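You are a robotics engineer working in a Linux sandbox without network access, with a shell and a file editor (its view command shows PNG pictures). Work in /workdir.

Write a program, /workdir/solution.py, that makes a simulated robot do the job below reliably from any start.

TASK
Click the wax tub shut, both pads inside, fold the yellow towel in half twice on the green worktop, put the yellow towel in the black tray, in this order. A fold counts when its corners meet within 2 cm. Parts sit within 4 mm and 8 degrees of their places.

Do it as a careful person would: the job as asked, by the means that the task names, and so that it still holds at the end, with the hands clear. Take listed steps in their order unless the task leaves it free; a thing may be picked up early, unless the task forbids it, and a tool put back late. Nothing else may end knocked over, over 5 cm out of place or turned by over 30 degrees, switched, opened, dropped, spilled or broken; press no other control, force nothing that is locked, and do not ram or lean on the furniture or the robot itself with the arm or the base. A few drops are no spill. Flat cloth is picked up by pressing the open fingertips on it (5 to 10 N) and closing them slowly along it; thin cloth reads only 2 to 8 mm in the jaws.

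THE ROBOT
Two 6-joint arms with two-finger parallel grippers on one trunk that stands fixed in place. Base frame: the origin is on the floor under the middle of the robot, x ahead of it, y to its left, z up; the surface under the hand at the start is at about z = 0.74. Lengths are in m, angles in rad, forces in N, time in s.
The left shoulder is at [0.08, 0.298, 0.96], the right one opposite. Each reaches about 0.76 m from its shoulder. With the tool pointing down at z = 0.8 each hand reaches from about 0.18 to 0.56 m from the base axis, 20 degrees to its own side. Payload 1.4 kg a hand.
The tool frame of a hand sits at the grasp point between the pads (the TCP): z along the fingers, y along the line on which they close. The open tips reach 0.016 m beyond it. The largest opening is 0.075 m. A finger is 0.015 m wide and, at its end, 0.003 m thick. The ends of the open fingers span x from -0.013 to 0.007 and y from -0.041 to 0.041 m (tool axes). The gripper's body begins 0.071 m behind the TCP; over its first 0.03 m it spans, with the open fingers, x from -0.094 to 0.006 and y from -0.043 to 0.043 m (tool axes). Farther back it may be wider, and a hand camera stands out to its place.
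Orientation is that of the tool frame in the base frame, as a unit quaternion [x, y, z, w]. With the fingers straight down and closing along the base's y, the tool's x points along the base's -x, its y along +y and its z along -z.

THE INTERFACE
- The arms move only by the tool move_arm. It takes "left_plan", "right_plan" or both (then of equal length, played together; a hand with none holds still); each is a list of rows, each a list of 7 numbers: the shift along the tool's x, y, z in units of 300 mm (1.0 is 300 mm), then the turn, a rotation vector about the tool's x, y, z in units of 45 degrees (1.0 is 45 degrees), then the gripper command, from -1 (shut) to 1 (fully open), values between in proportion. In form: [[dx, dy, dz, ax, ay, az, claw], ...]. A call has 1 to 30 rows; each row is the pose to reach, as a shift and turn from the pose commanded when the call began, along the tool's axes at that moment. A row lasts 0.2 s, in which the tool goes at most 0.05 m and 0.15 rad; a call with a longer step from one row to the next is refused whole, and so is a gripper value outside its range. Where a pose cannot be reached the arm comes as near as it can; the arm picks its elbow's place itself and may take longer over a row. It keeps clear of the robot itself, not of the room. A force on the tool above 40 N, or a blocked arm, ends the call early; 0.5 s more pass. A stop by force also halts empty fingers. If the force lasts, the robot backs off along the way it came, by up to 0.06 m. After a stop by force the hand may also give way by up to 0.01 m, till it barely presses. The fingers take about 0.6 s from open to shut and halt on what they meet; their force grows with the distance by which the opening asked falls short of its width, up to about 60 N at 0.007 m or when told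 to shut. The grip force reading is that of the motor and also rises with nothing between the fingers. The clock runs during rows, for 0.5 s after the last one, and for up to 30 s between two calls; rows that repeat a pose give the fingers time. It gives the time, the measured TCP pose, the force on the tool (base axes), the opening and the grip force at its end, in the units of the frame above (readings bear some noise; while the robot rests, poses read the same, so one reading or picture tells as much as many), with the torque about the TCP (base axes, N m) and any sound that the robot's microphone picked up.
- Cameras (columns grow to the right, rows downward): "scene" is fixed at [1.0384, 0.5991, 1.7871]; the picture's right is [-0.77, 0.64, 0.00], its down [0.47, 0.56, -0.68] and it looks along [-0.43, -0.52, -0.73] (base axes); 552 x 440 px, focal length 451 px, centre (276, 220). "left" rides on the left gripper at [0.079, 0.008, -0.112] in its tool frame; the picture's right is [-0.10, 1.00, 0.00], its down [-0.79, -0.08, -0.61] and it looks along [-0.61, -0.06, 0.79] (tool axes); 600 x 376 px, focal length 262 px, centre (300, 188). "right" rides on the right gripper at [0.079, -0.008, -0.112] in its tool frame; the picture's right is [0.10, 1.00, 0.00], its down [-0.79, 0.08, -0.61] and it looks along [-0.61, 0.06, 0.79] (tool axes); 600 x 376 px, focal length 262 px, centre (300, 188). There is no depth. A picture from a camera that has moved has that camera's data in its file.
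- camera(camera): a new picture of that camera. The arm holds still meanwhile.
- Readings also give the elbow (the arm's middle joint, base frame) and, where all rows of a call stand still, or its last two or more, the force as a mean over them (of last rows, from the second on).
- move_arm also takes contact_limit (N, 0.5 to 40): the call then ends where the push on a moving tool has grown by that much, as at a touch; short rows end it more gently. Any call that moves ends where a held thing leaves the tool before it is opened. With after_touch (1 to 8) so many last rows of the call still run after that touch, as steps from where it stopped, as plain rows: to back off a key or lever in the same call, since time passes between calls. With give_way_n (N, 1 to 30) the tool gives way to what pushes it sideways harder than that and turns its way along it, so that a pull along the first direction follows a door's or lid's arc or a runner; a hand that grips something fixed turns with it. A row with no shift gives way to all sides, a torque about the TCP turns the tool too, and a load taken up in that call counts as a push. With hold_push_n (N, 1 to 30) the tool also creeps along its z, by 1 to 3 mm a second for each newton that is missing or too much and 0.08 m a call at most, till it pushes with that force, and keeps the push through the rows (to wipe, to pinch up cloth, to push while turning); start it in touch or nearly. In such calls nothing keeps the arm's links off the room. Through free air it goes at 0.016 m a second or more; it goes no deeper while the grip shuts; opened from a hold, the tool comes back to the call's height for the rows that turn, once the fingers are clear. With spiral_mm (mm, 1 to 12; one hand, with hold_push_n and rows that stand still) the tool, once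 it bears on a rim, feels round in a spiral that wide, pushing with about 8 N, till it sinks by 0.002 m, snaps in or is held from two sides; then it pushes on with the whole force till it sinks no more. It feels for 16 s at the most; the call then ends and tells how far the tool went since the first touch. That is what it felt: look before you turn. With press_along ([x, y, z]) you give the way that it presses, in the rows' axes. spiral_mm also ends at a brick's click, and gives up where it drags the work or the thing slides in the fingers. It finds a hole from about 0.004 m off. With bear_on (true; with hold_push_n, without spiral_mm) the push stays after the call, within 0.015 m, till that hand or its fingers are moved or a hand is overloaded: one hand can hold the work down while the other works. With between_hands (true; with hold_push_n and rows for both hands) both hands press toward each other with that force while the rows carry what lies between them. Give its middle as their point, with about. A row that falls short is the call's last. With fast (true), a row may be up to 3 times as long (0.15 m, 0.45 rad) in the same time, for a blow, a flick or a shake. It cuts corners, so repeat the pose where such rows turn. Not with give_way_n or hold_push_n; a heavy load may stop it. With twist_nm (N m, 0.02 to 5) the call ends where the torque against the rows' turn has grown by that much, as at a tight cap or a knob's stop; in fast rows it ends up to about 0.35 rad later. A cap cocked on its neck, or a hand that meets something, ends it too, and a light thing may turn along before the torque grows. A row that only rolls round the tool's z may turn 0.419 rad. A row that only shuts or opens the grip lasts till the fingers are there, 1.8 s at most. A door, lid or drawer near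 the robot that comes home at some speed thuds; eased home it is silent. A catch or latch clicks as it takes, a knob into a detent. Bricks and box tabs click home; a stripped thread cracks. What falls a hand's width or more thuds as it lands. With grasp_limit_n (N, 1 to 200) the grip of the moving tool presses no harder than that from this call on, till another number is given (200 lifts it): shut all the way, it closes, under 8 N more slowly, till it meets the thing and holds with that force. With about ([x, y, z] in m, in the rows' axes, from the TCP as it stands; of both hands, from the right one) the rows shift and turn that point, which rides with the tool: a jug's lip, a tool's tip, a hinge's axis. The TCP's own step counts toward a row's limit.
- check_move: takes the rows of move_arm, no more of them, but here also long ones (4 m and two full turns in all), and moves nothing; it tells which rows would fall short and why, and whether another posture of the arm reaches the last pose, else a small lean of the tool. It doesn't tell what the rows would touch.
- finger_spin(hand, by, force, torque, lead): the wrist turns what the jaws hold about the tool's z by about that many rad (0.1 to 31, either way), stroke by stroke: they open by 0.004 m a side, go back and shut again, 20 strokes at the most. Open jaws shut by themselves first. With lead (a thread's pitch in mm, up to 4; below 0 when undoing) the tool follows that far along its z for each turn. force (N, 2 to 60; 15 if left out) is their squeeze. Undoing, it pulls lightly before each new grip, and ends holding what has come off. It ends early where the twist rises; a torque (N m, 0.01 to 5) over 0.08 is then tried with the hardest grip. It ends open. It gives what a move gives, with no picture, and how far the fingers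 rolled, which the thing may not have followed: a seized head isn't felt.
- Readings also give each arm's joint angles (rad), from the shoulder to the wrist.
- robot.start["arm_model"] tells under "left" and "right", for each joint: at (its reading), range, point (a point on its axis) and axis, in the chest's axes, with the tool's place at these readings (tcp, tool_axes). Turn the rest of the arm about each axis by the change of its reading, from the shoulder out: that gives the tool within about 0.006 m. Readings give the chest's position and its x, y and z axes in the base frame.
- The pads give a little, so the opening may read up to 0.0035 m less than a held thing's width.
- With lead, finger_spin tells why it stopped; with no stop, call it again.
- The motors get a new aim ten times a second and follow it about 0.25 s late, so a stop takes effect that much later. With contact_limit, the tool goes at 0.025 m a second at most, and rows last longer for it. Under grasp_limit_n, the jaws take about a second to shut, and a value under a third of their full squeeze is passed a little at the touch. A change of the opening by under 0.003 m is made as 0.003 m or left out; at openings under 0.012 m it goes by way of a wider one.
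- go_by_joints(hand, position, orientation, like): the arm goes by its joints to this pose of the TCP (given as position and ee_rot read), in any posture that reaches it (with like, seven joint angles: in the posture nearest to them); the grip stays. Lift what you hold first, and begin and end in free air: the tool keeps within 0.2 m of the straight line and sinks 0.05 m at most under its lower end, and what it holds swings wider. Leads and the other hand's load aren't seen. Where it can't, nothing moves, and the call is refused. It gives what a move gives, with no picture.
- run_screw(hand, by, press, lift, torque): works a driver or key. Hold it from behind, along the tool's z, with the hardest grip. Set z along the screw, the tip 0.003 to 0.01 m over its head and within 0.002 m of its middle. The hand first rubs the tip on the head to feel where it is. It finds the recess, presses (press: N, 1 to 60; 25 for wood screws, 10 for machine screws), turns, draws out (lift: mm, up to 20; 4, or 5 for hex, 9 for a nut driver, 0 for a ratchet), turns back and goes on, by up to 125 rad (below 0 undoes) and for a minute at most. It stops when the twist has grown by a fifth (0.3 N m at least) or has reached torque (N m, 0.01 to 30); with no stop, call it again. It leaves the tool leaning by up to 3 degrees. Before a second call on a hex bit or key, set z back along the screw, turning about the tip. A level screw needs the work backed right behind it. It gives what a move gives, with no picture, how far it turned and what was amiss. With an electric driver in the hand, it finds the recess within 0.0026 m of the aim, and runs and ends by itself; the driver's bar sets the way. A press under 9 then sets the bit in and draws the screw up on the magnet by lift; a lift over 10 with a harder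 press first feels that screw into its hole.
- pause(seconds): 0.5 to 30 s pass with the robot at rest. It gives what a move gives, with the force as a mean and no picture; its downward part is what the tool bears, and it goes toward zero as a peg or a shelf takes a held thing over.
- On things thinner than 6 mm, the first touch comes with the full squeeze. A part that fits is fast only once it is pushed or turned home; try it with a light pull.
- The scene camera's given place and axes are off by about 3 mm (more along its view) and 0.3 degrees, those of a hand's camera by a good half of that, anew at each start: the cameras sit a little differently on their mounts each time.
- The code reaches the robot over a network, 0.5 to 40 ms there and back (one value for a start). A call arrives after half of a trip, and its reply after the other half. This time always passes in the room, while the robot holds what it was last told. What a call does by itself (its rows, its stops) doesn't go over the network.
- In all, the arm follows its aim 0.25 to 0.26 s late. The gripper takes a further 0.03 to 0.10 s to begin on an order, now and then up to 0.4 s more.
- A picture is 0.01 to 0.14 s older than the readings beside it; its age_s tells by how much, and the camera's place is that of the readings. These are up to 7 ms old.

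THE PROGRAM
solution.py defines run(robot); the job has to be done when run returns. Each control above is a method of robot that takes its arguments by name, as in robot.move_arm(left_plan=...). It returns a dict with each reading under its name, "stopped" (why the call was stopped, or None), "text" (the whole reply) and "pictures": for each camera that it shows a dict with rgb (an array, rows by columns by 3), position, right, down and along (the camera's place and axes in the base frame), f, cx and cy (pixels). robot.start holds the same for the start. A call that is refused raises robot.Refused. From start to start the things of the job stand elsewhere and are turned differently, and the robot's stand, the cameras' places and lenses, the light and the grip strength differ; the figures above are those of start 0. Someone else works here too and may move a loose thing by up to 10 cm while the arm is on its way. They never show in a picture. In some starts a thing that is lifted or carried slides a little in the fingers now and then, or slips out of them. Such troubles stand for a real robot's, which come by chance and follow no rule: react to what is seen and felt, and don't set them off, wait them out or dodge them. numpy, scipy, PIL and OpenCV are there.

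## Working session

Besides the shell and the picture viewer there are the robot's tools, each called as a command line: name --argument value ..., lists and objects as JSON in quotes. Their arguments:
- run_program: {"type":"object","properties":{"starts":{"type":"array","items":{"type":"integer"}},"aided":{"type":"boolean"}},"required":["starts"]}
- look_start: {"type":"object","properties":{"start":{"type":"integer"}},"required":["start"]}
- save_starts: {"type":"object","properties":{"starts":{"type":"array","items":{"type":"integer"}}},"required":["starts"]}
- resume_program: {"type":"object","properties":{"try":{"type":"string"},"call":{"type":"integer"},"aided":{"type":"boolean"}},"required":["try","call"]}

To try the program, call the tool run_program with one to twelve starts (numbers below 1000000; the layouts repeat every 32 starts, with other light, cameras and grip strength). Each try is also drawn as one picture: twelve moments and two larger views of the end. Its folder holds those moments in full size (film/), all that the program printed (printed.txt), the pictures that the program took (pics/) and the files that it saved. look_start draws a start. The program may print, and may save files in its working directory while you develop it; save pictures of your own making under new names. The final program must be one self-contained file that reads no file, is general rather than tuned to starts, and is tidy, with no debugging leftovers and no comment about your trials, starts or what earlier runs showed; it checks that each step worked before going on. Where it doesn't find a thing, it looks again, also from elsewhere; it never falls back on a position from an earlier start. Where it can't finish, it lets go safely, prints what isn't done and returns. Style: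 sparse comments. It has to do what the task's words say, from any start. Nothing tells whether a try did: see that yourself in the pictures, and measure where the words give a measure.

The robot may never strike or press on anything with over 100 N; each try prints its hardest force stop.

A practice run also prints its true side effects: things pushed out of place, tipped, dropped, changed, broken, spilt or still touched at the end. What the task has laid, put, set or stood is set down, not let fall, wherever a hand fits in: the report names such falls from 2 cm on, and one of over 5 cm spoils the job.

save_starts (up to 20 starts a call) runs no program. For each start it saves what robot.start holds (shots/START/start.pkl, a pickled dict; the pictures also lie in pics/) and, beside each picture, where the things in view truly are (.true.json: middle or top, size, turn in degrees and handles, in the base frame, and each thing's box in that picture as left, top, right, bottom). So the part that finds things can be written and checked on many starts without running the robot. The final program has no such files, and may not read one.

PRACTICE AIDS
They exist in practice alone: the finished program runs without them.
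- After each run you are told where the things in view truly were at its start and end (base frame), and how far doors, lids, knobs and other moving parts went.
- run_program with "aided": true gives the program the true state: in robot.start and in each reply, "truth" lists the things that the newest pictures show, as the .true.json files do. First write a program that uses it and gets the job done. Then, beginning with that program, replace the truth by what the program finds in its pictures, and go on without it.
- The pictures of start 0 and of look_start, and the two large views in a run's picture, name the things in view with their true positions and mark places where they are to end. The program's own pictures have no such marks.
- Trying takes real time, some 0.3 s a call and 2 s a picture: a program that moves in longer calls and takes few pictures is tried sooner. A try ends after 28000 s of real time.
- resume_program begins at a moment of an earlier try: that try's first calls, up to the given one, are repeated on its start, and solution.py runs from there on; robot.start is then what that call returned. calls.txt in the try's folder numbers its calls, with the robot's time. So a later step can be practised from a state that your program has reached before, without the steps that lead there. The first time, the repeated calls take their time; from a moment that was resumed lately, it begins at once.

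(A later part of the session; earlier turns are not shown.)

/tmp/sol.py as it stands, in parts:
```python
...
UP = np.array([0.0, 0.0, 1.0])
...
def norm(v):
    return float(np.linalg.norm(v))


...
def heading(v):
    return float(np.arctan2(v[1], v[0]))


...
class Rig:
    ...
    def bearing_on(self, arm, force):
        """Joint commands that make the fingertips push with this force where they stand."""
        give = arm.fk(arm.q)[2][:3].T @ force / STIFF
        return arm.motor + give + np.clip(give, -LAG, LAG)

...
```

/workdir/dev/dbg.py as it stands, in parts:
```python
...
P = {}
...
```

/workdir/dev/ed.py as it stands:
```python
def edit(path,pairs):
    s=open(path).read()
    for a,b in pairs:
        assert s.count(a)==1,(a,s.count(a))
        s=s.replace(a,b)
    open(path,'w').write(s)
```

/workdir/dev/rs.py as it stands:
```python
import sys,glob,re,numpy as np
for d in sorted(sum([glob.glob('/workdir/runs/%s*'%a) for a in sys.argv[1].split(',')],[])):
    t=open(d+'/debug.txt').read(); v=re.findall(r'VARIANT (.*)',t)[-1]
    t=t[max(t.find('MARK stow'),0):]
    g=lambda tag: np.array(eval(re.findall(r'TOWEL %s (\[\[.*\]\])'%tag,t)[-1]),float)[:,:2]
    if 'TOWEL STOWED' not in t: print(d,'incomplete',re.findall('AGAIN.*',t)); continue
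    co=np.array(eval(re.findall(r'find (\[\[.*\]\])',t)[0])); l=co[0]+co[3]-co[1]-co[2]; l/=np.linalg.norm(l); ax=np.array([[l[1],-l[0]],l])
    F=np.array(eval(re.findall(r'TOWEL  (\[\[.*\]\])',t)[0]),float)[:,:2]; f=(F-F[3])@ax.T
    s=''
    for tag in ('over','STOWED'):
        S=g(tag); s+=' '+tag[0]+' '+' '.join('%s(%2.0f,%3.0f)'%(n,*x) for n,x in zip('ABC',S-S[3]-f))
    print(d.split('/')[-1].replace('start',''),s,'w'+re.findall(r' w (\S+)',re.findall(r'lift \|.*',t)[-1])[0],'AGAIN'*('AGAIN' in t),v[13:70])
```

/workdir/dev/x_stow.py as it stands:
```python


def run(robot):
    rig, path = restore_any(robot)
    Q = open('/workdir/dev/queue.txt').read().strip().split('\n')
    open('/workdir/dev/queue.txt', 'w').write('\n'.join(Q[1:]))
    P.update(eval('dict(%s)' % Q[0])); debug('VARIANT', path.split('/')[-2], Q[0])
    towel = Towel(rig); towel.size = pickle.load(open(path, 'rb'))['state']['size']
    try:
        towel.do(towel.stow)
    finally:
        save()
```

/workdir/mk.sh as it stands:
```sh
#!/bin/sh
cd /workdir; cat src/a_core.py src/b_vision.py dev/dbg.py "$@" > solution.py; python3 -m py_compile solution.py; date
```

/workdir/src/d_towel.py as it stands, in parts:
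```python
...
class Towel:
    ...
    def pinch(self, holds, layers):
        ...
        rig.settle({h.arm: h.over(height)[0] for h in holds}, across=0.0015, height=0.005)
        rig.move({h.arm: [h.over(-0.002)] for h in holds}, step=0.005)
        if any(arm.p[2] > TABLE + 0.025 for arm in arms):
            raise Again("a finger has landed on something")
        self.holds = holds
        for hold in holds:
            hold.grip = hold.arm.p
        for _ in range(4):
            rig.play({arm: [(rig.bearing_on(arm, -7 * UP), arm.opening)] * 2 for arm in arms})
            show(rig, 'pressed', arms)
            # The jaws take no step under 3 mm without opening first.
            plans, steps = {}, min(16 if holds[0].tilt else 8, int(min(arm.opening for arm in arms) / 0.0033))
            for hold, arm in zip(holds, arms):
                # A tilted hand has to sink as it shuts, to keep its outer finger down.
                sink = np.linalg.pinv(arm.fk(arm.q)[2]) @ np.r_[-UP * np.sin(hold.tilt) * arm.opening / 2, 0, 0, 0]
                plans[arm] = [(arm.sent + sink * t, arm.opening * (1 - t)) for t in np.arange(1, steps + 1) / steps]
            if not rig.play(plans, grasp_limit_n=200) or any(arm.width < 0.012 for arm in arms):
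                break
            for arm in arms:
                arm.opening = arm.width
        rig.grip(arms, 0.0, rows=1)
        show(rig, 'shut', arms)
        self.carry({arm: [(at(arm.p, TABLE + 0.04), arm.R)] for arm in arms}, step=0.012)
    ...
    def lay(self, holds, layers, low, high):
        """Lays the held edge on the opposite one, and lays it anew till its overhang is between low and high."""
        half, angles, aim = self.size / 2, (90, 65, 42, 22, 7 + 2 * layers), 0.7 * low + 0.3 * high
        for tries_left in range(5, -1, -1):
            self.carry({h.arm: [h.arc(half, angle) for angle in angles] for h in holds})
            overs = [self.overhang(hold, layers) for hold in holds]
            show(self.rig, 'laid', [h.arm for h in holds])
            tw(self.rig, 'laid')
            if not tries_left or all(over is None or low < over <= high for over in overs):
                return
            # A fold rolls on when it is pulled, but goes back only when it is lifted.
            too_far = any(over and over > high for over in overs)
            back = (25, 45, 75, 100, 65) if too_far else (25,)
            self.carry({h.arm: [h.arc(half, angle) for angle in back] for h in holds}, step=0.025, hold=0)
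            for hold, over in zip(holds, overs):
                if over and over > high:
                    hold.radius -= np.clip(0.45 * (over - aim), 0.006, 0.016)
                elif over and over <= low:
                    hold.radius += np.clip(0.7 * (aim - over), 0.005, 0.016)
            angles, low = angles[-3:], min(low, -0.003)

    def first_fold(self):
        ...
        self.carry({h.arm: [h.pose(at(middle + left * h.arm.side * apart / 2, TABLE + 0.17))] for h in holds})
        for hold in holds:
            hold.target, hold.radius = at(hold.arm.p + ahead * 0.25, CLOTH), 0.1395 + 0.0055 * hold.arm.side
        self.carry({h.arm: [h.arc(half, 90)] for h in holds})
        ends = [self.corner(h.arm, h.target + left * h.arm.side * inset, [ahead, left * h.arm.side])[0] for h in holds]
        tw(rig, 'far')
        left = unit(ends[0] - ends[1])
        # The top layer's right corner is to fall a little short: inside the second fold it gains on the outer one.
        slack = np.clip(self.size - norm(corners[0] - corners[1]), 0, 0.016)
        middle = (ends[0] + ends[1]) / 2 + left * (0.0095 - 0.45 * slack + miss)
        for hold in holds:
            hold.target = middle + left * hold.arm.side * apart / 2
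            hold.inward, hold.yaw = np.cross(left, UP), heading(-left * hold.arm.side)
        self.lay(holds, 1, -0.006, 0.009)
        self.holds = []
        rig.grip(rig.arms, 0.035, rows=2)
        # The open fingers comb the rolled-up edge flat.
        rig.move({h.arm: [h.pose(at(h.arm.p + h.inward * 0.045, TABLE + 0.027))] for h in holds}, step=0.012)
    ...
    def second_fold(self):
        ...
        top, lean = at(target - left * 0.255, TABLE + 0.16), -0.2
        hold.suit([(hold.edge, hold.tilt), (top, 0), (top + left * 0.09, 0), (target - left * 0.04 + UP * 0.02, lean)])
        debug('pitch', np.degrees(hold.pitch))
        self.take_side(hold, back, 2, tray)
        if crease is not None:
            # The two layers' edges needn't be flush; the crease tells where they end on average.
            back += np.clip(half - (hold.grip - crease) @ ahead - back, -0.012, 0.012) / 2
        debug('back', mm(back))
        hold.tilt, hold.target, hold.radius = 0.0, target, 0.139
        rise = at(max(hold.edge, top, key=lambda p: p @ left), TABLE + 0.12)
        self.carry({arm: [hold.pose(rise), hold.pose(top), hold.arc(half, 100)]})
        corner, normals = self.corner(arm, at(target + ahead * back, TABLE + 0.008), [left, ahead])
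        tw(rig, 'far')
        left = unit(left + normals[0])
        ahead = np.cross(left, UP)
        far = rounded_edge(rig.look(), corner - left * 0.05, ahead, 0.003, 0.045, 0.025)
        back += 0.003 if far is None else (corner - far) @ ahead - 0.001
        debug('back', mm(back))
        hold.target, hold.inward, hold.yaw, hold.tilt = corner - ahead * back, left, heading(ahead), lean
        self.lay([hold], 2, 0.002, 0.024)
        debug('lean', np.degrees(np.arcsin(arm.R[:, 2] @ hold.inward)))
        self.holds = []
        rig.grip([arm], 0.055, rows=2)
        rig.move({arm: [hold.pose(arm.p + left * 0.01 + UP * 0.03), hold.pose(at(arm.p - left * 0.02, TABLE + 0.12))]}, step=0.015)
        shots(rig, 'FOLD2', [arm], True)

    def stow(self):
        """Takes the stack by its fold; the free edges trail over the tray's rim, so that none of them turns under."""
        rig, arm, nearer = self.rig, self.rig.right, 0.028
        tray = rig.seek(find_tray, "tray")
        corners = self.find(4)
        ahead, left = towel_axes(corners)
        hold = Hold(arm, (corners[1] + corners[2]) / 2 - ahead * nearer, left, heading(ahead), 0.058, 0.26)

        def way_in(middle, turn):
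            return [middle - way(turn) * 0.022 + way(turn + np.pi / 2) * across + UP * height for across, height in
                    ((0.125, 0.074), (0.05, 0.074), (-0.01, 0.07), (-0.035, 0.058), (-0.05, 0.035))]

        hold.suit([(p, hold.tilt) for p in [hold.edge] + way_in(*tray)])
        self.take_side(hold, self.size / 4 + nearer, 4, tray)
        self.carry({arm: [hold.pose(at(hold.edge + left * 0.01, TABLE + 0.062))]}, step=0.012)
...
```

```bash
cd /workdir; python3 dev/rs.py 075 | cut -c1-100; python3 - <<'E'
exec(open('dev/ed.py').read())
edit('src/d_towel.py',[
("np.r_[-UP * np.sin(hold.tilt) * arm.opening / 2, 0, 0, 0]","np.r_[(hold.inward * P.get('follow', 0) - UP * np.sin(hold.tilt)) * arm.opening / 2, 0, 0, 0]"),
("heading(ahead), 0.058, 0.26)","heading(ahead), P.get('bite', 0.058), P.get('tilt', 0.26))"),
("""        slack = np.clip(self.size - norm(corners[0] - corners[1]), 0, 0.016)
""",""),
("left * (0.0095 - 0.45 * slack + miss)","left * (0.004 + miss)"),
("range(5, -1, -1)","range(3, -1, -1)"),
("0.0, target, 0.139","0.0, target, 0.137 + 0.01 * hold.pitch"),
("self.lay([hold], 2, 0.002, 0.024)","self.lay([hold], 2, 0.0, 0.021)"),
])
E
./mk.sh src/c_tub.py src/d_towel.py dev/x_stow.py; printf 'follow=0.7\nfollow=0.7\nfollow=0.7\nfollow=0.7' > dev/queue.txt; grep -H "MARK stow" runs/071_start1{66,72}/debug.txt runs/074_start{195,204,199}/debug.txt runs/075_start206/debug.txt
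```

```text
075_205  o A(-0,  2) B( 0,  3) C( 7,  6) S A(-0,  1) B( 0,  3) C( 7,  5) w13.4  
075_206  o A(-3,-10) B(-3, -7) C(-0,-11) S A(-3,-10) B(-3, -8) C(-0,-13) w11.3  
075_207  o A(-1,  3) B( 0,  5) C( 0,  1) S A(-2,  3) B(-1,  4) C( 0, -1) w13.6  
075_208  o A(-1,  2) B(-0,  2) C( 4, -0) S A( 0,  2) B(-0,  3) C( 4, -0) w13.3  
075_209  o A( 0,  1) B( 2,  1) C( 5,  0) S A( 1,  1) B( 2,  1) C( 6, -1) w13.4  
075_210  o A( 0,  3) B( 1,  3) C(10, -0) S A( 0,  3) B( 1,  2) C(10, -0) w13.4  
075_211  o A( 0,  1) B(-7,  1) C( 0,  1) S A( 0,  1) B(-6,  0) C( 1,  2) w13.0  
075_212  o A(-0,  2) B( 4,  2) C(14, -1) S A(-0,  2) B( 3,  3) C(14, -1) w12.9  
075_213  o A( 0, -1) B( 0,  1) C( 6, -0) S A( 0, -2) B( 0, -0) C( 6, -3) w14.2  
075_214  o A(-1,  1) B(-0,  3) C( 3,  3) S A(-1,  0) B(-1, -0) C( 3, -1) w13.3  
075_216  o A( 5, -1) B( 7,  2) C( 8,  5) S A( 5, -1) B( 6,  1) C( 9,  5) w12.8  
075_231  o A(-1,  1) B(-4, -2) C( 1, -2) S A(-2,  0) B(-4,  1) C(-0, -3) w9.9  
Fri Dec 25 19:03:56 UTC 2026
runs/071_start166/debug.txt:  75.6 MARK stow 70
runs/071_start172/debug.txt:  85.8 MARK stow 74
runs/074_start195/debug.txt:  85.8 MARK stow 71
runs/074_start204/debug.txt:  89.6 MARK stow 70
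runs/074_start199/debug.txt:  80.0 MARK stow 73
runs/075_start206/debug.txt: 222.7 MARK stow 205
```

resume_program --try "074_start195" --call 71 --aided true

```text
start 195: the program ran to its end; ended at 121 s after 34 calls; force stops 0; side effects: none; picture: runs/076_start195/film.png
truly, at the start (base frame, m): wax tub middle [0.405, 0.176, 0.772], turned 116.0 degrees; wax pad middle [0.29, 0.117, 0.748], turned -167.0 degrees; wax pad middle [0.628, 0.195, 0.748], turned -116.0 degrees; tub lid middle [0.517, 0.326, 0.747], turned -112.0 degrees; yellow towel middle [0.489, -0.134, 0.744], its own corners [[0.281, -0.003, 0.744], [0.348, -0.34, 0.743], [0.699, -0.273, 0.745], [0.627, 0.075, 0.744]], 98% lying open; green worktop top [0.602, -0.15, 0.74], turned -90.0 degrees; black tray top [0.46, -0.5, 0.744], turned -90.0 degrees; red tray middle [0.36, 0.76, 0.753], turned -90.0 degrees
truly, at the end (base frame, m): wax tub middle [0.405, 0.176, 0.772], turned 116.0 degrees; wax pad middle [0.29, 0.117, 0.748], turned -167.0 degrees; wax pad middle [0.628, 0.195, 0.748], turned -116.0 degrees; tub lid middle [0.517, 0.326, 0.747], turned -112.0 degrees; yellow towel middle [0.47, -0.498, 0.756], its own corners [[0.542, -0.404, 0.753], [0.548, -0.401, 0.757], [0.549, -0.414, 0.765], [0.548, -0.403, 0.747]], 26% lying open; green worktop top [0.602, -0.15, 0.74], turned -90.0 degrees; black tray top [0.46, -0.5, 0.744], turned -90.0 degrees; black tray middle [0.46, -0.5, 0.76], turned -90.0 degrees; red tray middle [0.36, 0.76, 0.753], turned -90.0 degrees
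```

resume_program --try "071_start166" --call 70 --aided true

```text
start 166: the program ran to its end; ended at 132 s after 49 calls; force stops 0; side effects: none; picture: runs/077_start166/film.png
truly, at the start (base frame, m): wax tub middle [0.393, 0.368, 0.772], turned -162.0 degrees; wax pad middle [0.691, 0.274, 0.748], turned 167.0 degrees; wax pad middle [0.41, 0.271, 0.748], turned 81.0 degrees; tub lid middle [0.443, 0.183, 0.747], turned 58.0 degrees; yellow towel middle [0.58, -0.044, 0.744], its own corners [[0.381, 0.1, 0.744], [0.426, -0.24, 0.743], [0.781, -0.196, 0.745], [0.731, 0.156, 0.744]], 98% lying open; green worktop top [0.652, -0.05, 0.74], turned -90.0 degrees; black tray top [0.51, -0.4, 0.744], turned -90.0 degrees
truly, at the end (base frame, m): wax tub middle [0.393, 0.368, 0.772], turned -162.0 degrees; wax pad middle [0.691, 0.274, 0.748], turned 167.0 degrees; wax pad middle [0.41, 0.271, 0.748], turned 81.0 degrees; tub lid middle [0.443, 0.183, 0.747], turned 58.0 degrees; yellow towel middle [0.509, -0.406, 0.756], its own corners [[0.577, -0.303, 0.753], [0.574, -0.306, 0.761], [0.588, -0.324, 0.764], [0.58, -0.303, 0.747]], 26% lying open; green worktop top [0.652, -0.05, 0.74], turned -90.0 degrees; black tray top [0.51, -0.4, 0.744], turned -90.0 degrees; black tray middle [0.51, -0.4, 0.76], turned -90.0 degrees
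```

resume_program --try "074_start204" --call 70 --aided true

```text
start 204: the program ran to its end; ended at 122 s after 31 calls; force stops 0; side effects: none; picture: runs/078_start204/film.png
truly, at the start (base frame, m): wax tub middle [0.291, 0.423, 0.772], turned 179.0 degrees; wax pad middle [0.339, 0.567, 0.748], turned 116.0 degrees; wax pad middle [0.33, 0.327, 0.748], turned -132.0 degrees; tub lid middle [0.546, 0.355, 0.747], turned 164.0 degrees; yellow towel middle [0.479, 0.054, 0.744], its own corners [[0.289, 0.209, 0.744], [0.315, -0.134, 0.743], [0.671, -0.109, 0.745], [0.641, 0.245, 0.744]], 98% lying open; green worktop top [0.552, 0.05, 0.74], turned -90.0 degrees; black tray top [0.41, -0.3, 0.744], turned -90.0 degrees; black tray middle [0.41, -0.3, 0.76], turned -90.0 degrees
truly, at the end (base frame, m): wax tub middle [0.291, 0.423, 0.772], turned 179.0 degrees; wax pad middle [0.339, 0.567, 0.748], turned 116.0 degrees; wax pad middle [0.33, 0.327, 0.748], turned -132.0 degrees; tub lid middle [0.546, 0.355, 0.747], turned 164.0 degrees; yellow towel middle [0.415, -0.306, 0.756], its own corners [[0.494, -0.215, 0.752], [0.493, -0.211, 0.758], [0.497, -0.224, 0.764], [0.489, -0.208, 0.749]], 26% lying open; green worktop top [0.552, 0.05, 0.74], turned -90.0 degrees; black tray top [0.41, -0.3, 0.744], turned -90.0 degrees; black tray middle [0.41, -0.3, 0.76], turned -90.0 degrees
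```

resume_program --try "075_start206" --call 205 --aided true

```text
start 206: the program ran to its end; ended at 254 s after 31 calls; force stops 0; side effects: none; picture: runs/079_start206/film.png
truly, at the start (base frame, m): wax tub middle [0.494, 0.206, 0.772], turned 133.0 degrees; wax pad middle [0.29, 0.193, 0.748], turned 155.0 degrees; wax pad middle [0.461, 0.355, 0.748], turned -132.0 degrees; tub lid middle [0.321, 0.313, 0.747], turned 43.0 degrees; yellow towel middle [0.458, -0.081, 0.744], its own corners [[0.256, 0.057, 0.744], [0.31, -0.281, 0.743], [0.663, -0.228, 0.745], [0.604, 0.123, 0.744]], 98% lying open; green worktop top [0.552, -0.1, 0.74], turned -90.0 degrees; black tray top [0.41, -0.45, 0.744], turned -90.0 degrees; black tray middle [0.41, -0.45, 0.76], turned -90.0 degrees
truly, at the end (base frame, m): wax tub middle [0.494, 0.207, 0.772], turned 133.0 degrees; wax pad middle [0.494, 0.206, 0.793], turned 168.0 degrees; wax pad middle [0.495, 0.207, 0.777], turned -165.0 degrees; tub lid middle [0.494, 0.207, 0.799], turned 28.0 degrees; yellow towel middle [0.413, -0.448, 0.757], its own corners [[0.491, -0.361, 0.753], [0.489, -0.35, 0.757], [0.497, -0.364, 0.765], [0.493, -0.355, 0.748]], 26% lying open; green worktop top [0.552, -0.1, 0.74], turned -90.0 degrees; black tray top [0.41, -0.45, 0.744], turned -90.0 degrees; black tray middle [0.41, -0.45, 0.76], turned -90.0 degrees
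```

```bash
cd /workdir; python3 dev/rs.py 076,077,078,079; grep -h "pressed\|shut |\|TOWEL  \[\|TOWEL lift" runs/07[6-9]*/debug.txt | cut -c1-130; python3 dev/tags.py 074_start195,076,075_start206,079 lift:right 400 4
```

```text
076_195  o A(-2, -6) B(-0, -7) C( 8,-12) S A(-2, -7) B(-0, -7) C( 8,-12) w10.5  follow=0.7
077_166  o A(-1, -0) B( 5, -9) C(12,-13) S A(-1, -0) B( 5,-10) C(12,-13) w9.9 AGAIN follow=0.7
078_204  o A( 3, -9) B( 5, -4) C(11, -3) S A( 4, -9) B( 6, -5) C(12, -3) w10.1  follow=0.7
079_206  o A(-1, -7) B( 1, -7) C( 4,-10) S A(-1, -7) B(-0, -6) C( 3,-11) w12.0  follow=0.7
  88.4    TOWEL  [[507, -78, 747], [511, -74, 752], [505, -83, 763], [512, -83, 743]] 0.775 0.27
 100.5 pressed | r tip [ 415.1 -252.2  745.4] F [1.1 0.4 7.1] w 63.7 g 0
 105.2 shut | r tip [ 411.5 -237.2  745.2] F [ 0.2 -1.1  5.9] w 10.9 g 48
 106.5    TOWEL lift [[505, -89, 747], [510, -86, 752], [504, -95, 763], [510, -95, 743]] 0.813 0.22
  78.4    TOWEL  [[540, -10, 749], [530, -6, 755], [540, -19, 761], [542, -10, 743]] 0.771 0.27
  86.8 pressed | r tip [ 456.2 -194.3  743.5] F [ 1.3  1.8 11.2] w 63.5 g 0
  92.0 shut | r tip [ 453.1 -177.8  746.2] F [-0.6 -0.9  4.6] w 9.0 g 58
  93.3    TOWEL lift [[536, -16, 749], [526, -13, 755], [536, -25, 762], [538, -16, 743]] 0.811 0.23
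 101.0    TOWEL  [[536, -16, 749], [526, -13, 755], [536, -25, 761], [538, -17, 743]] 0.771 0.26
 112.0 pressed | r tip [ 457.4 -203.1  743.6] F [1.2 1.  8.7] w 63.8 g 0
 116.7 shut | r tip [ 452.2 -188.5  744. ] F [-0.9  0.4  4. ] w 9.9 g 57
 118.2    TOWEL lift [[532, -26, 749], [522, -23, 755], [531, -35, 762], [534, -26, 743]] 0.812 0.23
  92.8    TOWEL  [[492, 97, 749], [489, 97, 755], [489, 82, 761], [491, 95, 743]] 0.772 0.26
 102.5 pressed | r tip [389.1 -77.5 746.4] F [ 2.3  1.  11.7] w 64.0 g 0
 107.2 shut | r tip [385.2 -62.1 746.8] F [ 1.  -0.2  4.9] w 10.1 g 55
 108.5    TOWEL lift [[489, 80, 749], [487, 80, 755], [486, 67, 761], [488, 78, 743]] 0.814 0.22
 225.2    TOWEL  [[529, -57, 749], [524, -48, 753], [531, -56, 761], [530, -58, 743]] 0.774 0.27
 234.4 pressed | r tip [ 448.4 -226.6  747.2] F [-0.7  0.6  9.7] w 63.8 g 0
 239.0 shut | r tip [ 441.2 -210.9  748.7] F [ 0.6 -1.2  5.9] w 12.2 g 50
 240.3    TOWEL lift [[528, -67, 749], [523, -58, 753], [530, -66, 761], [530, -68, 743]] 0.812 0.23
```

```bash
cd /workdir; python3 dev/tags.py 076,077,078,079,075_start209,075_start210,075_start213,074_start198 lift:right 400 4
```

```text
(no output)
```

View /workdir/dev/v.png

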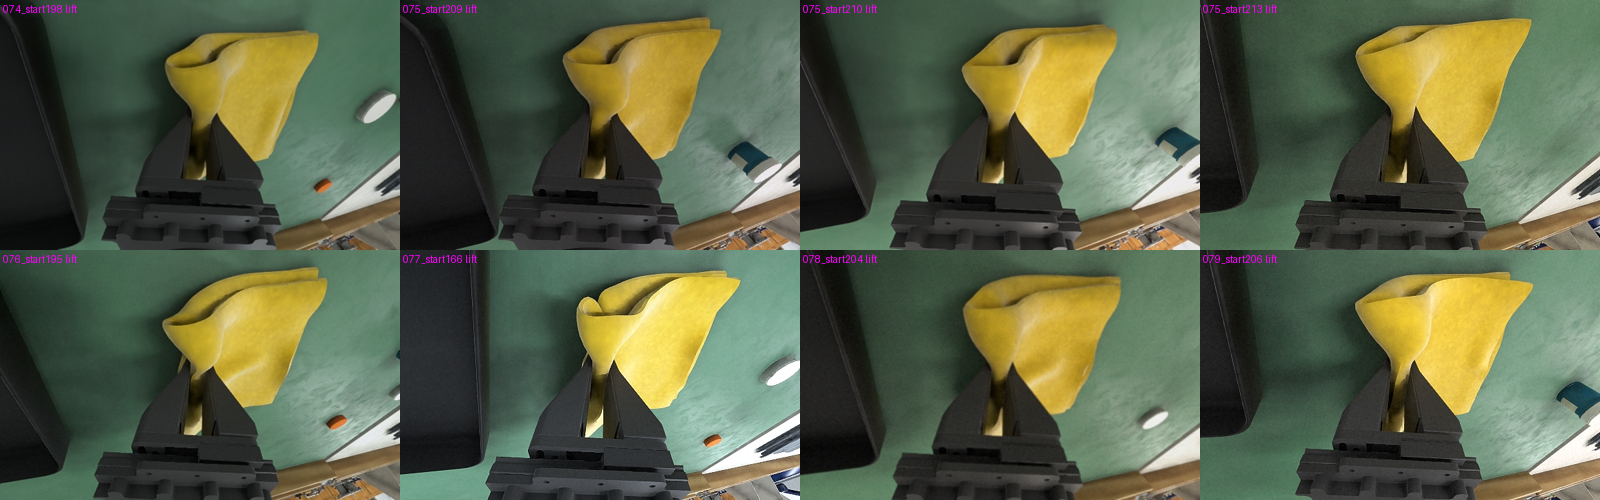

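```bash
cd /workdir; printf 'tilt=0.38\ntilt=0.38\ntilt=0.38\ntilt=0.38' > dev/queue.txt
```

```text
(no output)
```

resume_program --try "074_start195" --call 71 --aided true

```text
start 195: the program crashed; ended at 186 s after 77 calls; force stops 0; side effects: none; picture: runs/080_start195/film.png
truly, at the start (base frame, m): wax tub middle [0.405, 0.176, 0.772], turned 116.0 degrees; wax pad middle [0.29, 0.117, 0.748], turned -167.0 degrees; wax pad middle [0.628, 0.195, 0.748], turned -116.0 degrees; tub lid middle [0.517, 0.326, 0.747], turned -112.0 degrees; yellow towel middle [0.489, -0.134, 0.744], its own corners [[0.281, -0.003, 0.744], [0.348, -0.34, 0.743], [0.699, -0.273, 0.745], [0.627, 0.075, 0.744]], 98% lying open; green worktop top [0.602, -0.15, 0.74], turned -90.0 degrees; black tray top [0.46, -0.5, 0.744], turned -90.0 degrees; red tray middle [0.36, 0.76, 0.753], turned -90.0 degrees
truly, at the end (base frame, m): wax tub middle [0.405, 0.176, 0.772], turned 116.0 degrees; wax pad middle [0.29, 0.117, 0.748], turned -167.0 degrees; wax pad middle [0.628, 0.195, 0.748], turned -116.0 degrees; tub lid middle [0.517, 0.326, 0.747], turned -112.0 degrees; yellow towel middle [0.432, -0.23, 0.752], its own corners [[0.501, -0.128, 0.747], [0.503, -0.126, 0.752], [0.499, -0.139, 0.763], [0.506, -0.134, 0.743]], 25% lying open; green worktop top [0.602, -0.15, 0.74], turned -90.0 degrees; black tray top [0.46, -0.5, 0.744], turned -90.0 degrees; black tray middle [0.46, -0.5, 0.76], turned -90.0 degrees; red tray middle [0.36, 0.76, 0.753], turned -90.0 degrees
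Traceback (most recent call last):
  File "solution.py", line 1443, in do
    return step()
  File "solution.py", line 1416, in stow
    self.take_side(hold, self.size / 4 + nearer, 4, tray)
    ~~~~~~~~~~~~~~^^^^^^^^^^^^^^^^^^^^^^^^^^^^^^^^^^^^^^^
  File "solution.py", line 1364, in take_side
    self.pinch([hold], layers)
    ~~~~~~~~~~^^^^^^^^^^^^^^^^
  File "solution.py", line 1239, in pinch
    raise Again("the jaws hold too few layers")
<run_path>.Again: the jaws hold too few layers

The above exception was the direct cause of the following exception:

Traceback (most recent call last):
  File "solution.py", line 1458, in run
    towel.do(towel.stow)
    ~~~~~~~~^^^^^^^^^^^^
  File "solution.py", line 1448, in do
    raise Trouble(again) from again
<run_path>.Trouble: the jaws hold too few layers
```

resume_program --try "071_start166" --call 70 --aided true

```text
start 166: the program crashed; ended at 177 s after 62 calls; force stops 0; side effects: none; picture: runs/081_start166/film.png
truly, at the start (base frame, m): wax tub middle [0.393, 0.368, 0.772], turned -162.0 degrees; wax pad middle [0.691, 0.274, 0.748], turned 167.0 degrees; wax pad middle [0.41, 0.271, 0.748], turned 81.0 degrees; tub lid middle [0.443, 0.183, 0.747], turned 58.0 degrees; yellow towel middle [0.58, -0.044, 0.744], its own corners [[0.381, 0.1, 0.744], [0.426, -0.24, 0.743], [0.781, -0.196, 0.745], [0.731, 0.156, 0.744]], 98% lying open; green worktop top [0.652, -0.05, 0.74], turned -90.0 degrees; black tray top [0.51, -0.4, 0.744], turned -90.0 degrees
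truly, at the end (base frame, m): wax tub middle [0.393, 0.368, 0.772], turned -162.0 degrees; wax pad middle [0.691, 0.274, 0.748], turned 167.0 degrees; wax pad middle [0.41, 0.271, 0.748], turned 81.0 degrees; tub lid middle [0.443, 0.183, 0.747], turned 58.0 degrees; yellow towel middle [0.476, -0.142, 0.752], its own corners [[0.531, -0.033, 0.749], [0.521, -0.03, 0.755], [0.531, -0.042, 0.762], [0.533, -0.033, 0.743]], 26% lying open; green worktop top [0.652, -0.05, 0.74], turned -90.0 degrees; black tray top [0.51, -0.401, 0.744], turned -90.0 degrees; black tray middle [0.51, -0.401, 0.76], turned -90.0 degrees
Traceback (most recent call last):
  File "solution.py", line 1443, in do
    return step()
  File "solution.py", line 1416, in stow
    self.take_side(hold, self.size / 4 + nearer, 4, tray)
    ~~~~~~~~~~~~~~^^^^^^^^^^^^^^^^^^^^^^^^^^^^^^^^^^^^^^^
  File "solution.py", line 1355, in take_side
    raise Again("the towel lies too close to the tray")
<run_path>.Again: the towel lies too close to the tray

The above exception was the direct cause of the following exception:

Traceback (most recent call last):
  File "solution.py", line 1458, in run
    towel.do(towel.stow)
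    ~~~~~~~~^^^^^^^^^^^^
  File "solution.py", line 1448, in do
    raise Trouble(again) from again
<run_path>.Trouble: the towel lies too close to the tray
```

resume_program --try "074_start204" --call 70 --aided true

```text
start 204: the program crashed; ended at 178 s after 63 calls; force stops 0; side effects: none; picture: runs/082_start204/film.png
truly, at the start (base frame, m): wax tub middle [0.291, 0.423, 0.772], turned 179.0 degrees; wax pad middle [0.339, 0.567, 0.748], turned 116.0 degrees; wax pad middle [0.33, 0.327, 0.748], turned -132.0 degrees; tub lid middle [0.546, 0.355, 0.747], turned 164.0 degrees; yellow towel middle [0.479, 0.054, 0.744], its own corners [[0.289, 0.209, 0.744], [0.315, -0.134, 0.743], [0.671, -0.109, 0.745], [0.641, 0.245, 0.744]], 98% lying open; green worktop top [0.552, 0.05, 0.74], turned -90.0 degrees; black tray top [0.41, -0.3, 0.744], turned -90.0 degrees; black tray middle [0.41, -0.3, 0.76], turned -90.0 degrees
truly, at the end (base frame, m): wax tub middle [0.291, 0.423, 0.772], turned 179.0 degrees; wax pad middle [0.339, 0.567, 0.748], turned 116.0 degrees; wax pad middle [0.33, 0.327, 0.748], turned -132.0 degrees; tub lid middle [0.546, 0.355, 0.747], turned 164.0 degrees; yellow towel middle [0.409, -0.041, 0.752], its own corners [[0.487, 0.059, 0.749], [0.483, 0.056, 0.755], [0.482, 0.038, 0.762], [0.487, 0.057, 0.743]], 26% lying open; green worktop top [0.552, 0.05, 0.74], turned -90.0 degrees; black tray middle [0.41, -0.3, 0.76], turned -90.0 degrees
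Traceback (most recent call last):
  File "solution.py", line 1443, in do
    return step()
  File "solution.py", line 1416, in stow
    self.take_side(hold, self.size / 4 + nearer, 4, tray)
    ~~~~~~~~~~~~~~^^^^^^^^^^^^^^^^^^^^^^^^^^^^^^^^^^^^^^^
  File "solution.py", line 1355, in take_side
    raise Again("the towel lies too close to the tray")
<run_path>.Again: the towel lies too close to the tray

The above exception was the direct cause of the following exception:

Traceback (most recent call last):
  File "solution.py", line 1458, in run
    towel.do(towel.stow)
    ~~~~~~~~^^^^^^^^^^^^
  File "solution.py", line 1448, in do
    raise Trouble(again) from again
<run_path>.Trouble: the towel lies too close to the tray
```

resume_program --try "075_start206" --call 205 --aided true

```text
start 206: the program ran to its end; ended at 305 s after 66 calls; force stops 0; side effects: none; picture: runs/083_start206/film.png
truly, at the start (base frame, m): wax tub middle [0.494, 0.206, 0.772], turned 133.0 degrees; wax pad middle [0.29, 0.193, 0.748], turned 155.0 degrees; wax pad middle [0.461, 0.355, 0.748], turned -132.0 degrees; tub lid middle [0.321, 0.313, 0.747], turned 43.0 degrees; yellow towel middle [0.458, -0.081, 0.744], its own corners [[0.256, 0.057, 0.744], [0.31, -0.281, 0.743], [0.663, -0.228, 0.745], [0.604, 0.123, 0.744]], 98% lying open; green worktop top [0.552, -0.1, 0.74], turned -90.0 degrees; black tray top [0.41, -0.45, 0.744], turned -90.0 degrees; black tray middle [0.41, -0.45, 0.76], turned -90.0 degrees
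truly, at the end (base frame, m): wax tub middle [0.494, 0.207, 0.772], turned 133.0 degrees; tub lid middle [0.494, 0.207, 0.799], turned 28.0 degrees; yellow towel middle [0.419, -0.444, 0.756], its own corners [[0.5, -0.348, 0.753], [0.496, -0.349, 0.76], [0.502, -0.369, 0.765], [0.503, -0.348, 0.748]], 26% lying open; green worktop top [0.552, -0.1, 0.74], turned -90.0 degrees; black tray top [0.41, -0.45, 0.744], turned -90.0 degrees; black tray middle [0.41, -0.45, 0.76], turned -90.0 degrees
```

```bash
cd /workdir; python3 dev/rs.py 080,081,082,083; grep -h "pressed\|shut |" runs/08[0-3]*/debug.txt | cut -c1-130
```

```text
/workdir/runs/080_start195 incomplete ['AGAIN the jaws hold too few layers', 'AGAIN the jaws hold too few layers', 'AGAIN the jaws hold too few layers', 'AGAIN the jaws hold too few layers']
/workdir/runs/081_start166 incomplete ['AGAIN the jaws hold too few layers', 'AGAIN the jaws hold too few layers', 'AGAIN the jaws hold too few layers', 'AGAIN the towel lies too close to the tray']
/workdir/runs/082_start204 incomplete ['AGAIN the jaws hold too few layers', 'AGAIN the jaws hold too few layers', 'AGAIN the jaws hold too few layers', 'AGAIN the towel lies too close to the tray']
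083_206  o A(-2, -0) B(-3,-12) C(-3,-23) S A(-2, -1) B(-3,-12) C(-2,-23) w9.6 AGAIN tilt=0.38
 101.2 pressed | r tip [ 415.2 -253.9  749.6] F [1.5 0.4 7.7] w 63.7 g 0
 106.9 shut | r tip [ 414.9 -250.   746.5] F [-0.3 -0.9  6.1] w 9.5 g 38
 125.2 pressed | r tip [ 416.4 -260.7  749.3] F [ 1.2 -0.4  8.6] w 63.7 g 0
 130.3 shut | r tip [ 415.2 -258.1  746.4] F [-0.4 -1.1  5.3] w 10.1 g 48
 147.8 pressed | r tip [ 418.3 -275.7  749.5] F [0.3 0.6 9.9] w 64.0 g 0
 153.3 shut | r tip [ 413.8 -270.   746.2] F [-0.3 -1.2  5.6] w 9.5 g 49
 171.9 pressed | r tip [ 412.5 -286.6  749.3] F [0.2 0.7 9.9] w 64.0 g 0
 179.8 shut | r tip [ 409.  -281.5  746.6] F [ 0.6 -0.6  4.7] w 9.5 g 52
  88.7 pressed | r tip [ 456.2 -196.8  747.4] F [ 4.2  0.8 11.7] w 63.5 g 0
 103.4 shut | r tip [ 453.4 -192.8  746.2] F [ 0.1 -0.3  5.6] w 8.1 g 49
 122.0 pressed | r tip [ 456.2 -207.8  747.5] F [0.  1.  8.8] w 64.1 g 0
 131.9 shut | r tip [ 452.9 -204.1  745.9] F [-0.1 -1.1  5.4] w 8.4 g 51
 151.1 pressed | r tip [ 460.2 -217.3  755.3] F [0.7 1.7 7.8] w 64.1 g 0
 161.0 shut | r tip [ 452.2 -216.6  745.7] F [ 0.1 -1.   5.3] w 8.7 g 50
 104.2 pressed | r tip [389.7 -78.1 750.8] F [ 2.2  1.3 10.6] w 63.8 g 0
 108.8 shut | r tip [388.9 -76.  751.4] F [2.3 0.4 3.3] w 9.3 g 49
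 129.6 pressed | r tip [385.4 -93.9 750.5] F [-0.5  0.4  8.2] w 63.6 g 0
 134.8 shut | r tip [386.  -87.6 748.8] F [0.6 0.2 3.3] w 8.9 g 58
 155.2 pressed | r tip [ 380.3 -108.5  750.3] F [ 1.9 -0.1  9.7] w 63.5 g 0
 160.7 shut | r tip [ 379.4 -103.7  747.3] F [-0.1 -0.4  3.9] w 8.6 g 58
 233.5 pressed | r tip [ 448.6 -227.2  751.1] F [1.3 0.1 9.5] w 63.7 g 0
 244.0 shut | r tip [ 444.6 -224.   751. ] F [ 1.2 -1.   5. ] w 9.4 g 51
 261.2 pressed | r tip [ 444.6 -240.5  751. ] F [ 1.5 -1.   9.5] w 63.7 g 0
 267.4 shut | r tip [ 441.5 -237.8  749.7] F [ 1.4 -1.3  4.8] w 9.6 g 51
 284.5 pressed | r tip [ 438.9 -250.6  751.4] F [ 2.   0.  10.7] w 63.7 g 0
 290.1 shut | r tip [ 436.7 -246.6  747. ] F [0.7 0.4 4.5] w 9.8 g 57
```

```bash
cd /workdir; printf 'tilt=0.17\ntilt=0.17\ntilt=0.17\ntilt=0.17' > dev/queue.txt
```

```text
(no output)
```

resume_program --try "074_start195" --call 71 --aided true

```text
start 195: the program ran to its end; ended at 123 s after 31 calls; force stops 0; side effects: none; picture: runs/084_start195/film.png
truly, at the start (base frame, m): wax tub middle [0.405, 0.176, 0.772], turned 116.0 degrees; wax pad middle [0.29, 0.117, 0.748], turned -167.0 degrees; wax pad middle [0.628, 0.195, 0.748], turned -116.0 degrees; tub lid middle [0.517, 0.326, 0.747], turned -112.0 degrees; yellow towel middle [0.489, -0.134, 0.744], its own corners [[0.281, -0.003, 0.744], [0.348, -0.34, 0.743], [0.699, -0.273, 0.745], [0.627, 0.075, 0.744]], 98% lying open; green worktop top [0.602, -0.15, 0.74], turned -90.0 degrees; black tray top [0.46, -0.5, 0.744], turned -90.0 degrees; red tray middle [0.36, 0.76, 0.753], turned -90.0 degrees
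truly, at the end (base frame, m): wax tub middle [0.405, 0.176, 0.772], turned 116.0 degrees; wax pad middle [0.29, 0.117, 0.748], turned -167.0 degrees; wax pad middle [0.628, 0.195, 0.748], turned -116.0 degrees; tub lid middle [0.517, 0.326, 0.747], turned -112.0 degrees; yellow towel middle [0.469, -0.495, 0.756], its own corners [[0.54, -0.4, 0.753], [0.546, -0.397, 0.757], [0.549, -0.412, 0.764], [0.545, -0.398, 0.747]], 25% lying open; green worktop top [0.602, -0.15, 0.74], turned -90.0 degrees; black tray top [0.46, -0.5, 0.744], turned -90.0 degrees; black tray middle [0.46, -0.5, 0.76], turned -90.0 degrees; red tray middle [0.36, 0.76, 0.753], turned -90.0 degrees
```

resume_program --try "071_start166" --call 70 --aided true

```text
start 166: the program ran to its end; ended at 110 s after 32 calls; force stops 0; side effects: none; picture: runs/085_start166/film.png
truly, at the start (base frame, m): wax tub middle [0.393, 0.368, 0.772], turned -162.0 degrees; wax pad middle [0.691, 0.274, 0.748], turned 167.0 degrees; wax pad middle [0.41, 0.271, 0.748], turned 81.0 degrees; tub lid middle [0.443, 0.183, 0.747], turned 58.0 degrees; yellow towel middle [0.58, -0.044, 0.744], its own corners [[0.381, 0.1, 0.744], [0.426, -0.24, 0.743], [0.781, -0.196, 0.745], [0.731, 0.156, 0.744]], 98% lying open; green worktop top [0.652, -0.05, 0.74], turned -90.0 degrees; black tray top [0.51, -0.4, 0.744], turned -90.0 degrees
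truly, at the end (base frame, m): wax tub middle [0.393, 0.368, 0.772], turned -162.0 degrees; wax pad middle [0.691, 0.274, 0.748], turned 167.0 degrees; wax pad middle [0.41, 0.271, 0.748], turned 81.0 degrees; tub lid middle [0.443, 0.183, 0.747], turned 58.0 degrees; yellow towel middle [0.507, -0.409, 0.756], its own corners [[0.585, -0.315, 0.753], [0.579, -0.31, 0.76], [0.59, -0.325, 0.765], [0.587, -0.315, 0.747]], 26% lying open; green worktop top [0.652, -0.05, 0.74], turned -90.0 degrees; black tray top [0.51, -0.4, 0.744], turned -90.0 degrees; black tray middle [0.51, -0.4, 0.76], turned -90.0 degrees
```

resume_program --try "074_start204" --call 70 --aided true

```text
start 204: the program ran to its end; ended at 127 s after 34 calls; force stops 0; side effects: none; picture: runs/086_start204/film.png
truly, at the start (base frame, m): wax tub middle [0.291, 0.423, 0.772], turned 179.0 degrees; wax pad middle [0.339, 0.567, 0.748], turned 116.0 degrees; wax pad middle [0.33, 0.327, 0.748], turned -132.0 degrees; tub lid middle [0.546, 0.355, 0.747], turned 164.0 degrees; yellow towel middle [0.479, 0.054, 0.744], its own corners [[0.289, 0.209, 0.744], [0.315, -0.134, 0.743], [0.671, -0.109, 0.745], [0.641, 0.245, 0.744]], 98% lying open; green worktop top [0.552, 0.05, 0.74], turned -90.0 degrees; black tray top [0.41, -0.3, 0.744], turned -90.0 degrees; black tray middle [0.41, -0.3, 0.76], turned -90.0 degrees
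truly, at the end (base frame, m): wax tub middle [0.291, 0.423, 0.772], turned 179.0 degrees; wax pad middle [0.339, 0.567, 0.748], turned 116.0 degrees; wax pad middle [0.33, 0.327, 0.748], turned -132.0 degrees; tub lid middle [0.546, 0.355, 0.747], turned 164.0 degrees; yellow towel middle [0.415, -0.309, 0.756], its own corners [[0.496, -0.221, 0.753], [0.497, -0.216, 0.758], [0.5, -0.232, 0.764], [0.493, -0.21, 0.748]], 26% lying open; green worktop top [0.552, 0.05, 0.74], turned -90.0 degrees; black tray top [0.41, -0.3, 0.744], turned -90.0 degrees; black tray middle [0.41, -0.3, 0.76], turned -90.0 degrees
```

resume_program --try "075_start206" --call 205 --aided true

```text
start 206: the program ran to its end; ended at 254 s after 31 calls; force stops 0; side effects: none; picture: runs/087_start206/film.png
truly, at the start (base frame, m): wax tub middle [0.494, 0.206, 0.772], turned 133.0 degrees; wax pad middle [0.29, 0.193, 0.748], turned 155.0 degrees; wax pad middle [0.461, 0.355, 0.748], turned -132.0 degrees; tub lid middle [0.321, 0.313, 0.747], turned 43.0 degrees; yellow towel middle [0.458, -0.081, 0.744], its own corners [[0.256, 0.057, 0.744], [0.31, -0.281, 0.743], [0.663, -0.228, 0.745], [0.604, 0.123, 0.744]], 98% lying open; green worktop top [0.552, -0.1, 0.74], turned -90.0 degrees; black tray top [0.41, -0.45, 0.744], turned -90.0 degrees; black tray middle [0.41, -0.45, 0.76], turned -90.0 degrees
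truly, at the end (base frame, m): wax tub middle [0.494, 0.207, 0.772], turned 133.0 degrees; tub lid middle [0.494, 0.207, 0.799], turned 28.0 degrees; yellow towel middle [0.41, -0.45, 0.756], its own corners [[0.486, -0.359, 0.753], [0.483, -0.349, 0.757], [0.493, -0.361, 0.764], [0.49, -0.357, 0.747]], 26% lying open; green worktop top [0.552, -0.1, 0.74], turned -90.0 degrees; black tray top [0.41, -0.45, 0.744], turned -90.0 degrees; black tray middle [0.41, -0.45, 0.76], turned -90.0 degrees
```

```bash
cd /workdir; python3 dev/rs.py 084,085,086,087; grep -h "pressed\|shut |" runs/08[4-7]*/debug.txt | cut -c1-130
```

```text
084_195  o A( 0, -8) B( 2, -9) C(11,-15) S A(-1, -8) B( 1, -8) C(11,-15) w10.9  tilt=0.17
085_166  o A(-0, -0) B( 4, -1) C( 7, -2) S A(-0, -0) B( 3, -2) C( 7, -2) w12.5  tilt=0.17
086_204  o A( 1,-14) B( 5, -9) C(10, -8) S A( 2,-13) B( 6, -8) C(11, -9) w10.1  tilt=0.17
087_206  o A(-3, -3) B(-3, -2) C( 2, -5) S A(-3, -3) B(-3, -3) C( 2, -6) w12.5  tilt=0.17
  97.5 pressed | r tip [ 414.3 -251.9  742.7] F [1.  0.  5.5] w 64.0 g 0
 107.6 shut | r tip [ 412.2 -239.6  746.4] F [-0.3  0.4  5.2] w 11.2 g 45
  88.9 pressed | r tip [ 457.4 -191.9  740.7] F [2.5 0.3 7.6] w 63.8 g 0
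  95.0 shut | r tip [ 452.  -177.   744.5] F [ 1.4 -0.4  4.7] w 12.8 g 53
 104.0 pressed | r tip [388.9 -75.9 743.9] F [-0.5 -0.7  9.5] w 64.2 g 0
 108.2 pressed | r tip [387.6 -67.7 744.8] F [ 0.2 -0.8 10.1] w 31.4 g 2
 112.4 shut | r tip [386.2 -62.1 746.9] F [ 0.2 -1.1  4.7] w 10.4 g 53
 234.3 pressed | r tip [ 448.5 -226.9  744.5] F [0.3 0.  9.2] w 64.0 g 0
 239.0 shut | r tip [ 444.4 -212.2  748.8] F [1.7 0.2 4.2] w 13.0 g 51
```

```bash
cd /workdir; python3 - <<'E'
exec(open('dev/ed.py').read())
edit('src/d_towel.py',[
("np.r_[(hold.inward * P.get('follow', 0) - UP * np.sin(hold.tilt)) * arm.opening / 2, 0, 0, 0]","np.r_[-UP * (np.sin(hold.tilt) + P.get('extra', 0)) * arm.opening / 2, 0, 0, 0]"),
("rig.bearing_on(arm, -7 * UP)","rig.bearing_on(arm, -P.get('press', 7) * UP)"),
])
E
./mk.sh src/c_tub.py src/d_towel.py dev/x_stow.py; printf 'tilt=0.18,extra=0.3\ntilt=0.18,extra=0.3\ntilt=0.18,bite=0.048\ntilt=0.18,bite=0.048' > dev/queue.txt
```

```text
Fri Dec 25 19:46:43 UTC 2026
```

resume_program --try "074_start195" --call 71 --aided true

```text
start 195: the program ran to its end; ended at 121 s after 32 calls; force stops 0; side effects: none; picture: runs/088_start195/film.png
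truly, at the start (base frame, m): wax tub middle [0.405, 0.176, 0.772], turned 116.0 degrees; wax pad middle [0.29, 0.117, 0.748], turned -167.0 degrees; wax pad middle [0.628, 0.195, 0.748], turned -116.0 degrees; tub lid middle [0.517, 0.326, 0.747], turned -112.0 degrees; yellow towel middle [0.489, -0.134, 0.744], its own corners [[0.281, -0.003, 0.744], [0.348, -0.34, 0.743], [0.699, -0.273, 0.745], [0.627, 0.075, 0.744]], 98% lying open; green worktop top [0.602, -0.15, 0.74], turned -90.0 degrees; black tray top [0.46, -0.5, 0.744], turned -90.0 degrees; red tray middle [0.36, 0.76, 0.753], turned -90.0 degrees
truly, at the end (base frame, m): wax tub middle [0.405, 0.176, 0.772], turned 116.0 degrees; wax pad middle [0.29, 0.117, 0.748], turned -167.0 degrees; wax pad middle [0.628, 0.195, 0.748], turned -116.0 degrees; tub lid middle [0.517, 0.326, 0.747], turned -112.0 degrees; yellow towel middle [0.466, -0.497, 0.756], its own corners [[0.531, -0.396, 0.751], [0.538, -0.394, 0.756], [0.544, -0.409, 0.763], [0.536, -0.399, 0.747]], 26% lying open; green worktop top [0.602, -0.15, 0.74], turned -90.0 degrees; black tray top [0.46, -0.5, 0.744], turned -90.0 degrees; black tray middle [0.46, -0.5, 0.76], turned -90.0 degrees; red tray middle [0.36, 0.76, 0.753], turned -90.0 degrees
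```

resume_program --try "074_start204" --call 70 --aided true

```text
start 204: the program ran to its end; ended at 129 s after 32 calls; force stops 0; side effects: none; picture: runs/089_start204/film.png
truly, at the start (base frame, m): wax tub middle [0.291, 0.423, 0.772], turned 179.0 degrees; wax pad middle [0.339, 0.567, 0.748], turned 116.0 degrees; wax pad middle [0.33, 0.327, 0.748], turned -132.0 degrees; tub lid middle [0.546, 0.355, 0.747], turned 164.0 degrees; yellow towel middle [0.479, 0.054, 0.744], its own corners [[0.289, 0.209, 0.744], [0.315, -0.134, 0.743], [0.671, -0.109, 0.745], [0.641, 0.245, 0.744]], 98% lying open; green worktop top [0.552, 0.05, 0.74], turned -90.0 degrees; black tray top [0.41, -0.3, 0.744], turned -90.0 degrees; black tray middle [0.41, -0.3, 0.76], turned -90.0 degrees
truly, at the end (base frame, m): wax tub middle [0.291, 0.423, 0.772], turned 179.0 degrees; wax pad middle [0.339, 0.567, 0.748], turned 116.0 degrees; wax pad middle [0.33, 0.327, 0.748], turned -132.0 degrees; tub lid middle [0.546, 0.355, 0.747], turned 164.0 degrees; yellow towel middle [0.419, -0.306, 0.756], its own corners [[0.5, -0.219, 0.753], [0.501, -0.214, 0.758], [0.505, -0.23, 0.764], [0.498, -0.208, 0.748]], 26% lying open; green worktop top [0.552, 0.05, 0.74], turned -90.0 degrees; black tray top [0.41, -0.3, 0.744], turned -90.0 degrees; black tray middle [0.41, -0.3, 0.76], turned -90.0 degrees
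```

resume_program --try "074_start195" --call 71 --aided true

```text
start 195: the program ran to its end; ended at 145 s after 49 calls; force stops 0; side effects: none; picture: runs/090_start195/film.png
truly, at the start (base frame, m): wax tub middle [0.405, 0.176, 0.772], turned 116.0 degrees; wax pad middle [0.29, 0.117, 0.748], turned -167.0 degrees; wax pad middle [0.628, 0.195, 0.748], turned -116.0 degrees; tub lid middle [0.517, 0.326, 0.747], turned -112.0 degrees; yellow towel middle [0.489, -0.134, 0.744], its own corners [[0.281, -0.003, 0.744], [0.348, -0.34, 0.743], [0.699, -0.273, 0.745], [0.627, 0.075, 0.744]], 98% lying open; green worktop top [0.602, -0.15, 0.74], turned -90.0 degrees; black tray top [0.46, -0.5, 0.744], turned -90.0 degrees; red tray middle [0.36, 0.76, 0.753], turned -90.0 degrees
truly, at the end (base frame, m): wax tub middle [0.405, 0.176, 0.772], turned 116.0 degrees; wax pad middle [0.29, 0.117, 0.748], turned -167.0 degrees; wax pad middle [0.628, 0.195, 0.748], turned -116.0 degrees; tub lid middle [0.517, 0.326, 0.747], turned -112.0 degrees; yellow towel middle [0.468, -0.496, 0.755], its own corners [[0.54, -0.397, 0.753], [0.55, -0.404, 0.755], [0.555, -0.419, 0.762], [0.544, -0.399, 0.747]], 26% lying open; green worktop top [0.602, -0.15, 0.74], turned -90.0 degrees; black tray top [0.46, -0.5, 0.744], turned -90.0 degrees; black tray middle [0.46, -0.5, 0.76], turned -90.0 degrees; red tray middle [0.36, 0.76, 0.753], turned -90.0 degrees
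```

resume_program --try "074_start204" --call 70 --aided true

```text
start 204: the program crashed; ended at 177 s after 62 calls; force stops 0; side effects: none; picture: runs/091_start204/film.png
truly, at the start (base frame, m): wax tub middle [0.291, 0.423, 0.772], turned 179.0 degrees; wax pad middle [0.339, 0.567, 0.748], turned 116.0 degrees; wax pad middle [0.33, 0.327, 0.748], turned -132.0 degrees; tub lid middle [0.546, 0.355, 0.747], turned 164.0 degrees; yellow towel middle [0.479, 0.054, 0.744], its own corners [[0.289, 0.209, 0.744], [0.315, -0.134, 0.743], [0.671, -0.109, 0.745], [0.641, 0.245, 0.744]], 98% lying open; green worktop top [0.552, 0.05, 0.74], turned -90.0 degrees; black tray top [0.41, -0.3, 0.744], turned -90.0 degrees; black tray middle [0.41, -0.3, 0.76], turned -90.0 degrees
truly, at the end (base frame, m): wax tub middle [0.291, 0.423, 0.772], turned 179.0 degrees; wax pad middle [0.339, 0.567, 0.748], turned 116.0 degrees; wax pad middle [0.33, 0.327, 0.748], turned -132.0 degrees; tub lid middle [0.546, 0.355, 0.747], turned 164.0 degrees; yellow towel middle [0.406, -0.044, 0.752], its own corners [[0.487, 0.053, 0.749], [0.481, 0.051, 0.755], [0.481, 0.034, 0.761], [0.487, 0.051, 0.743]], 26% lying open; green worktop top [0.552, 0.05, 0.74], turned -90.0 degrees; black tray middle [0.41, -0.3, 0.76], turned -90.0 degrees
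Traceback (most recent call last):
  File "solution.py", line 1443, in do
    return step()
  File "solution.py", line 1416, in stow
    self.take_side(hold, self.size / 4 + nearer, 4, tray)
    ~~~~~~~~~~~~~~^^^^^^^^^^^^^^^^^^^^^^^^^^^^^^^^^^^^^^^
  File "solution.py", line 1355, in take_side
    raise Again("the towel lies too close to the tray")
<run_path>.Again: the towel lies too close to the tray

The above exception was the direct cause of the following exception:

Traceback (most recent call last):
  File "solution.py", line 1458, in run
    towel.do(towel.stow)
    ~~~~~~~~^^^^^^^^^^^^
  File "solution.py", line 1448, in do
    raise Trouble(again) from again
<run_path>.Trouble: the towel lies too close to the tray
```

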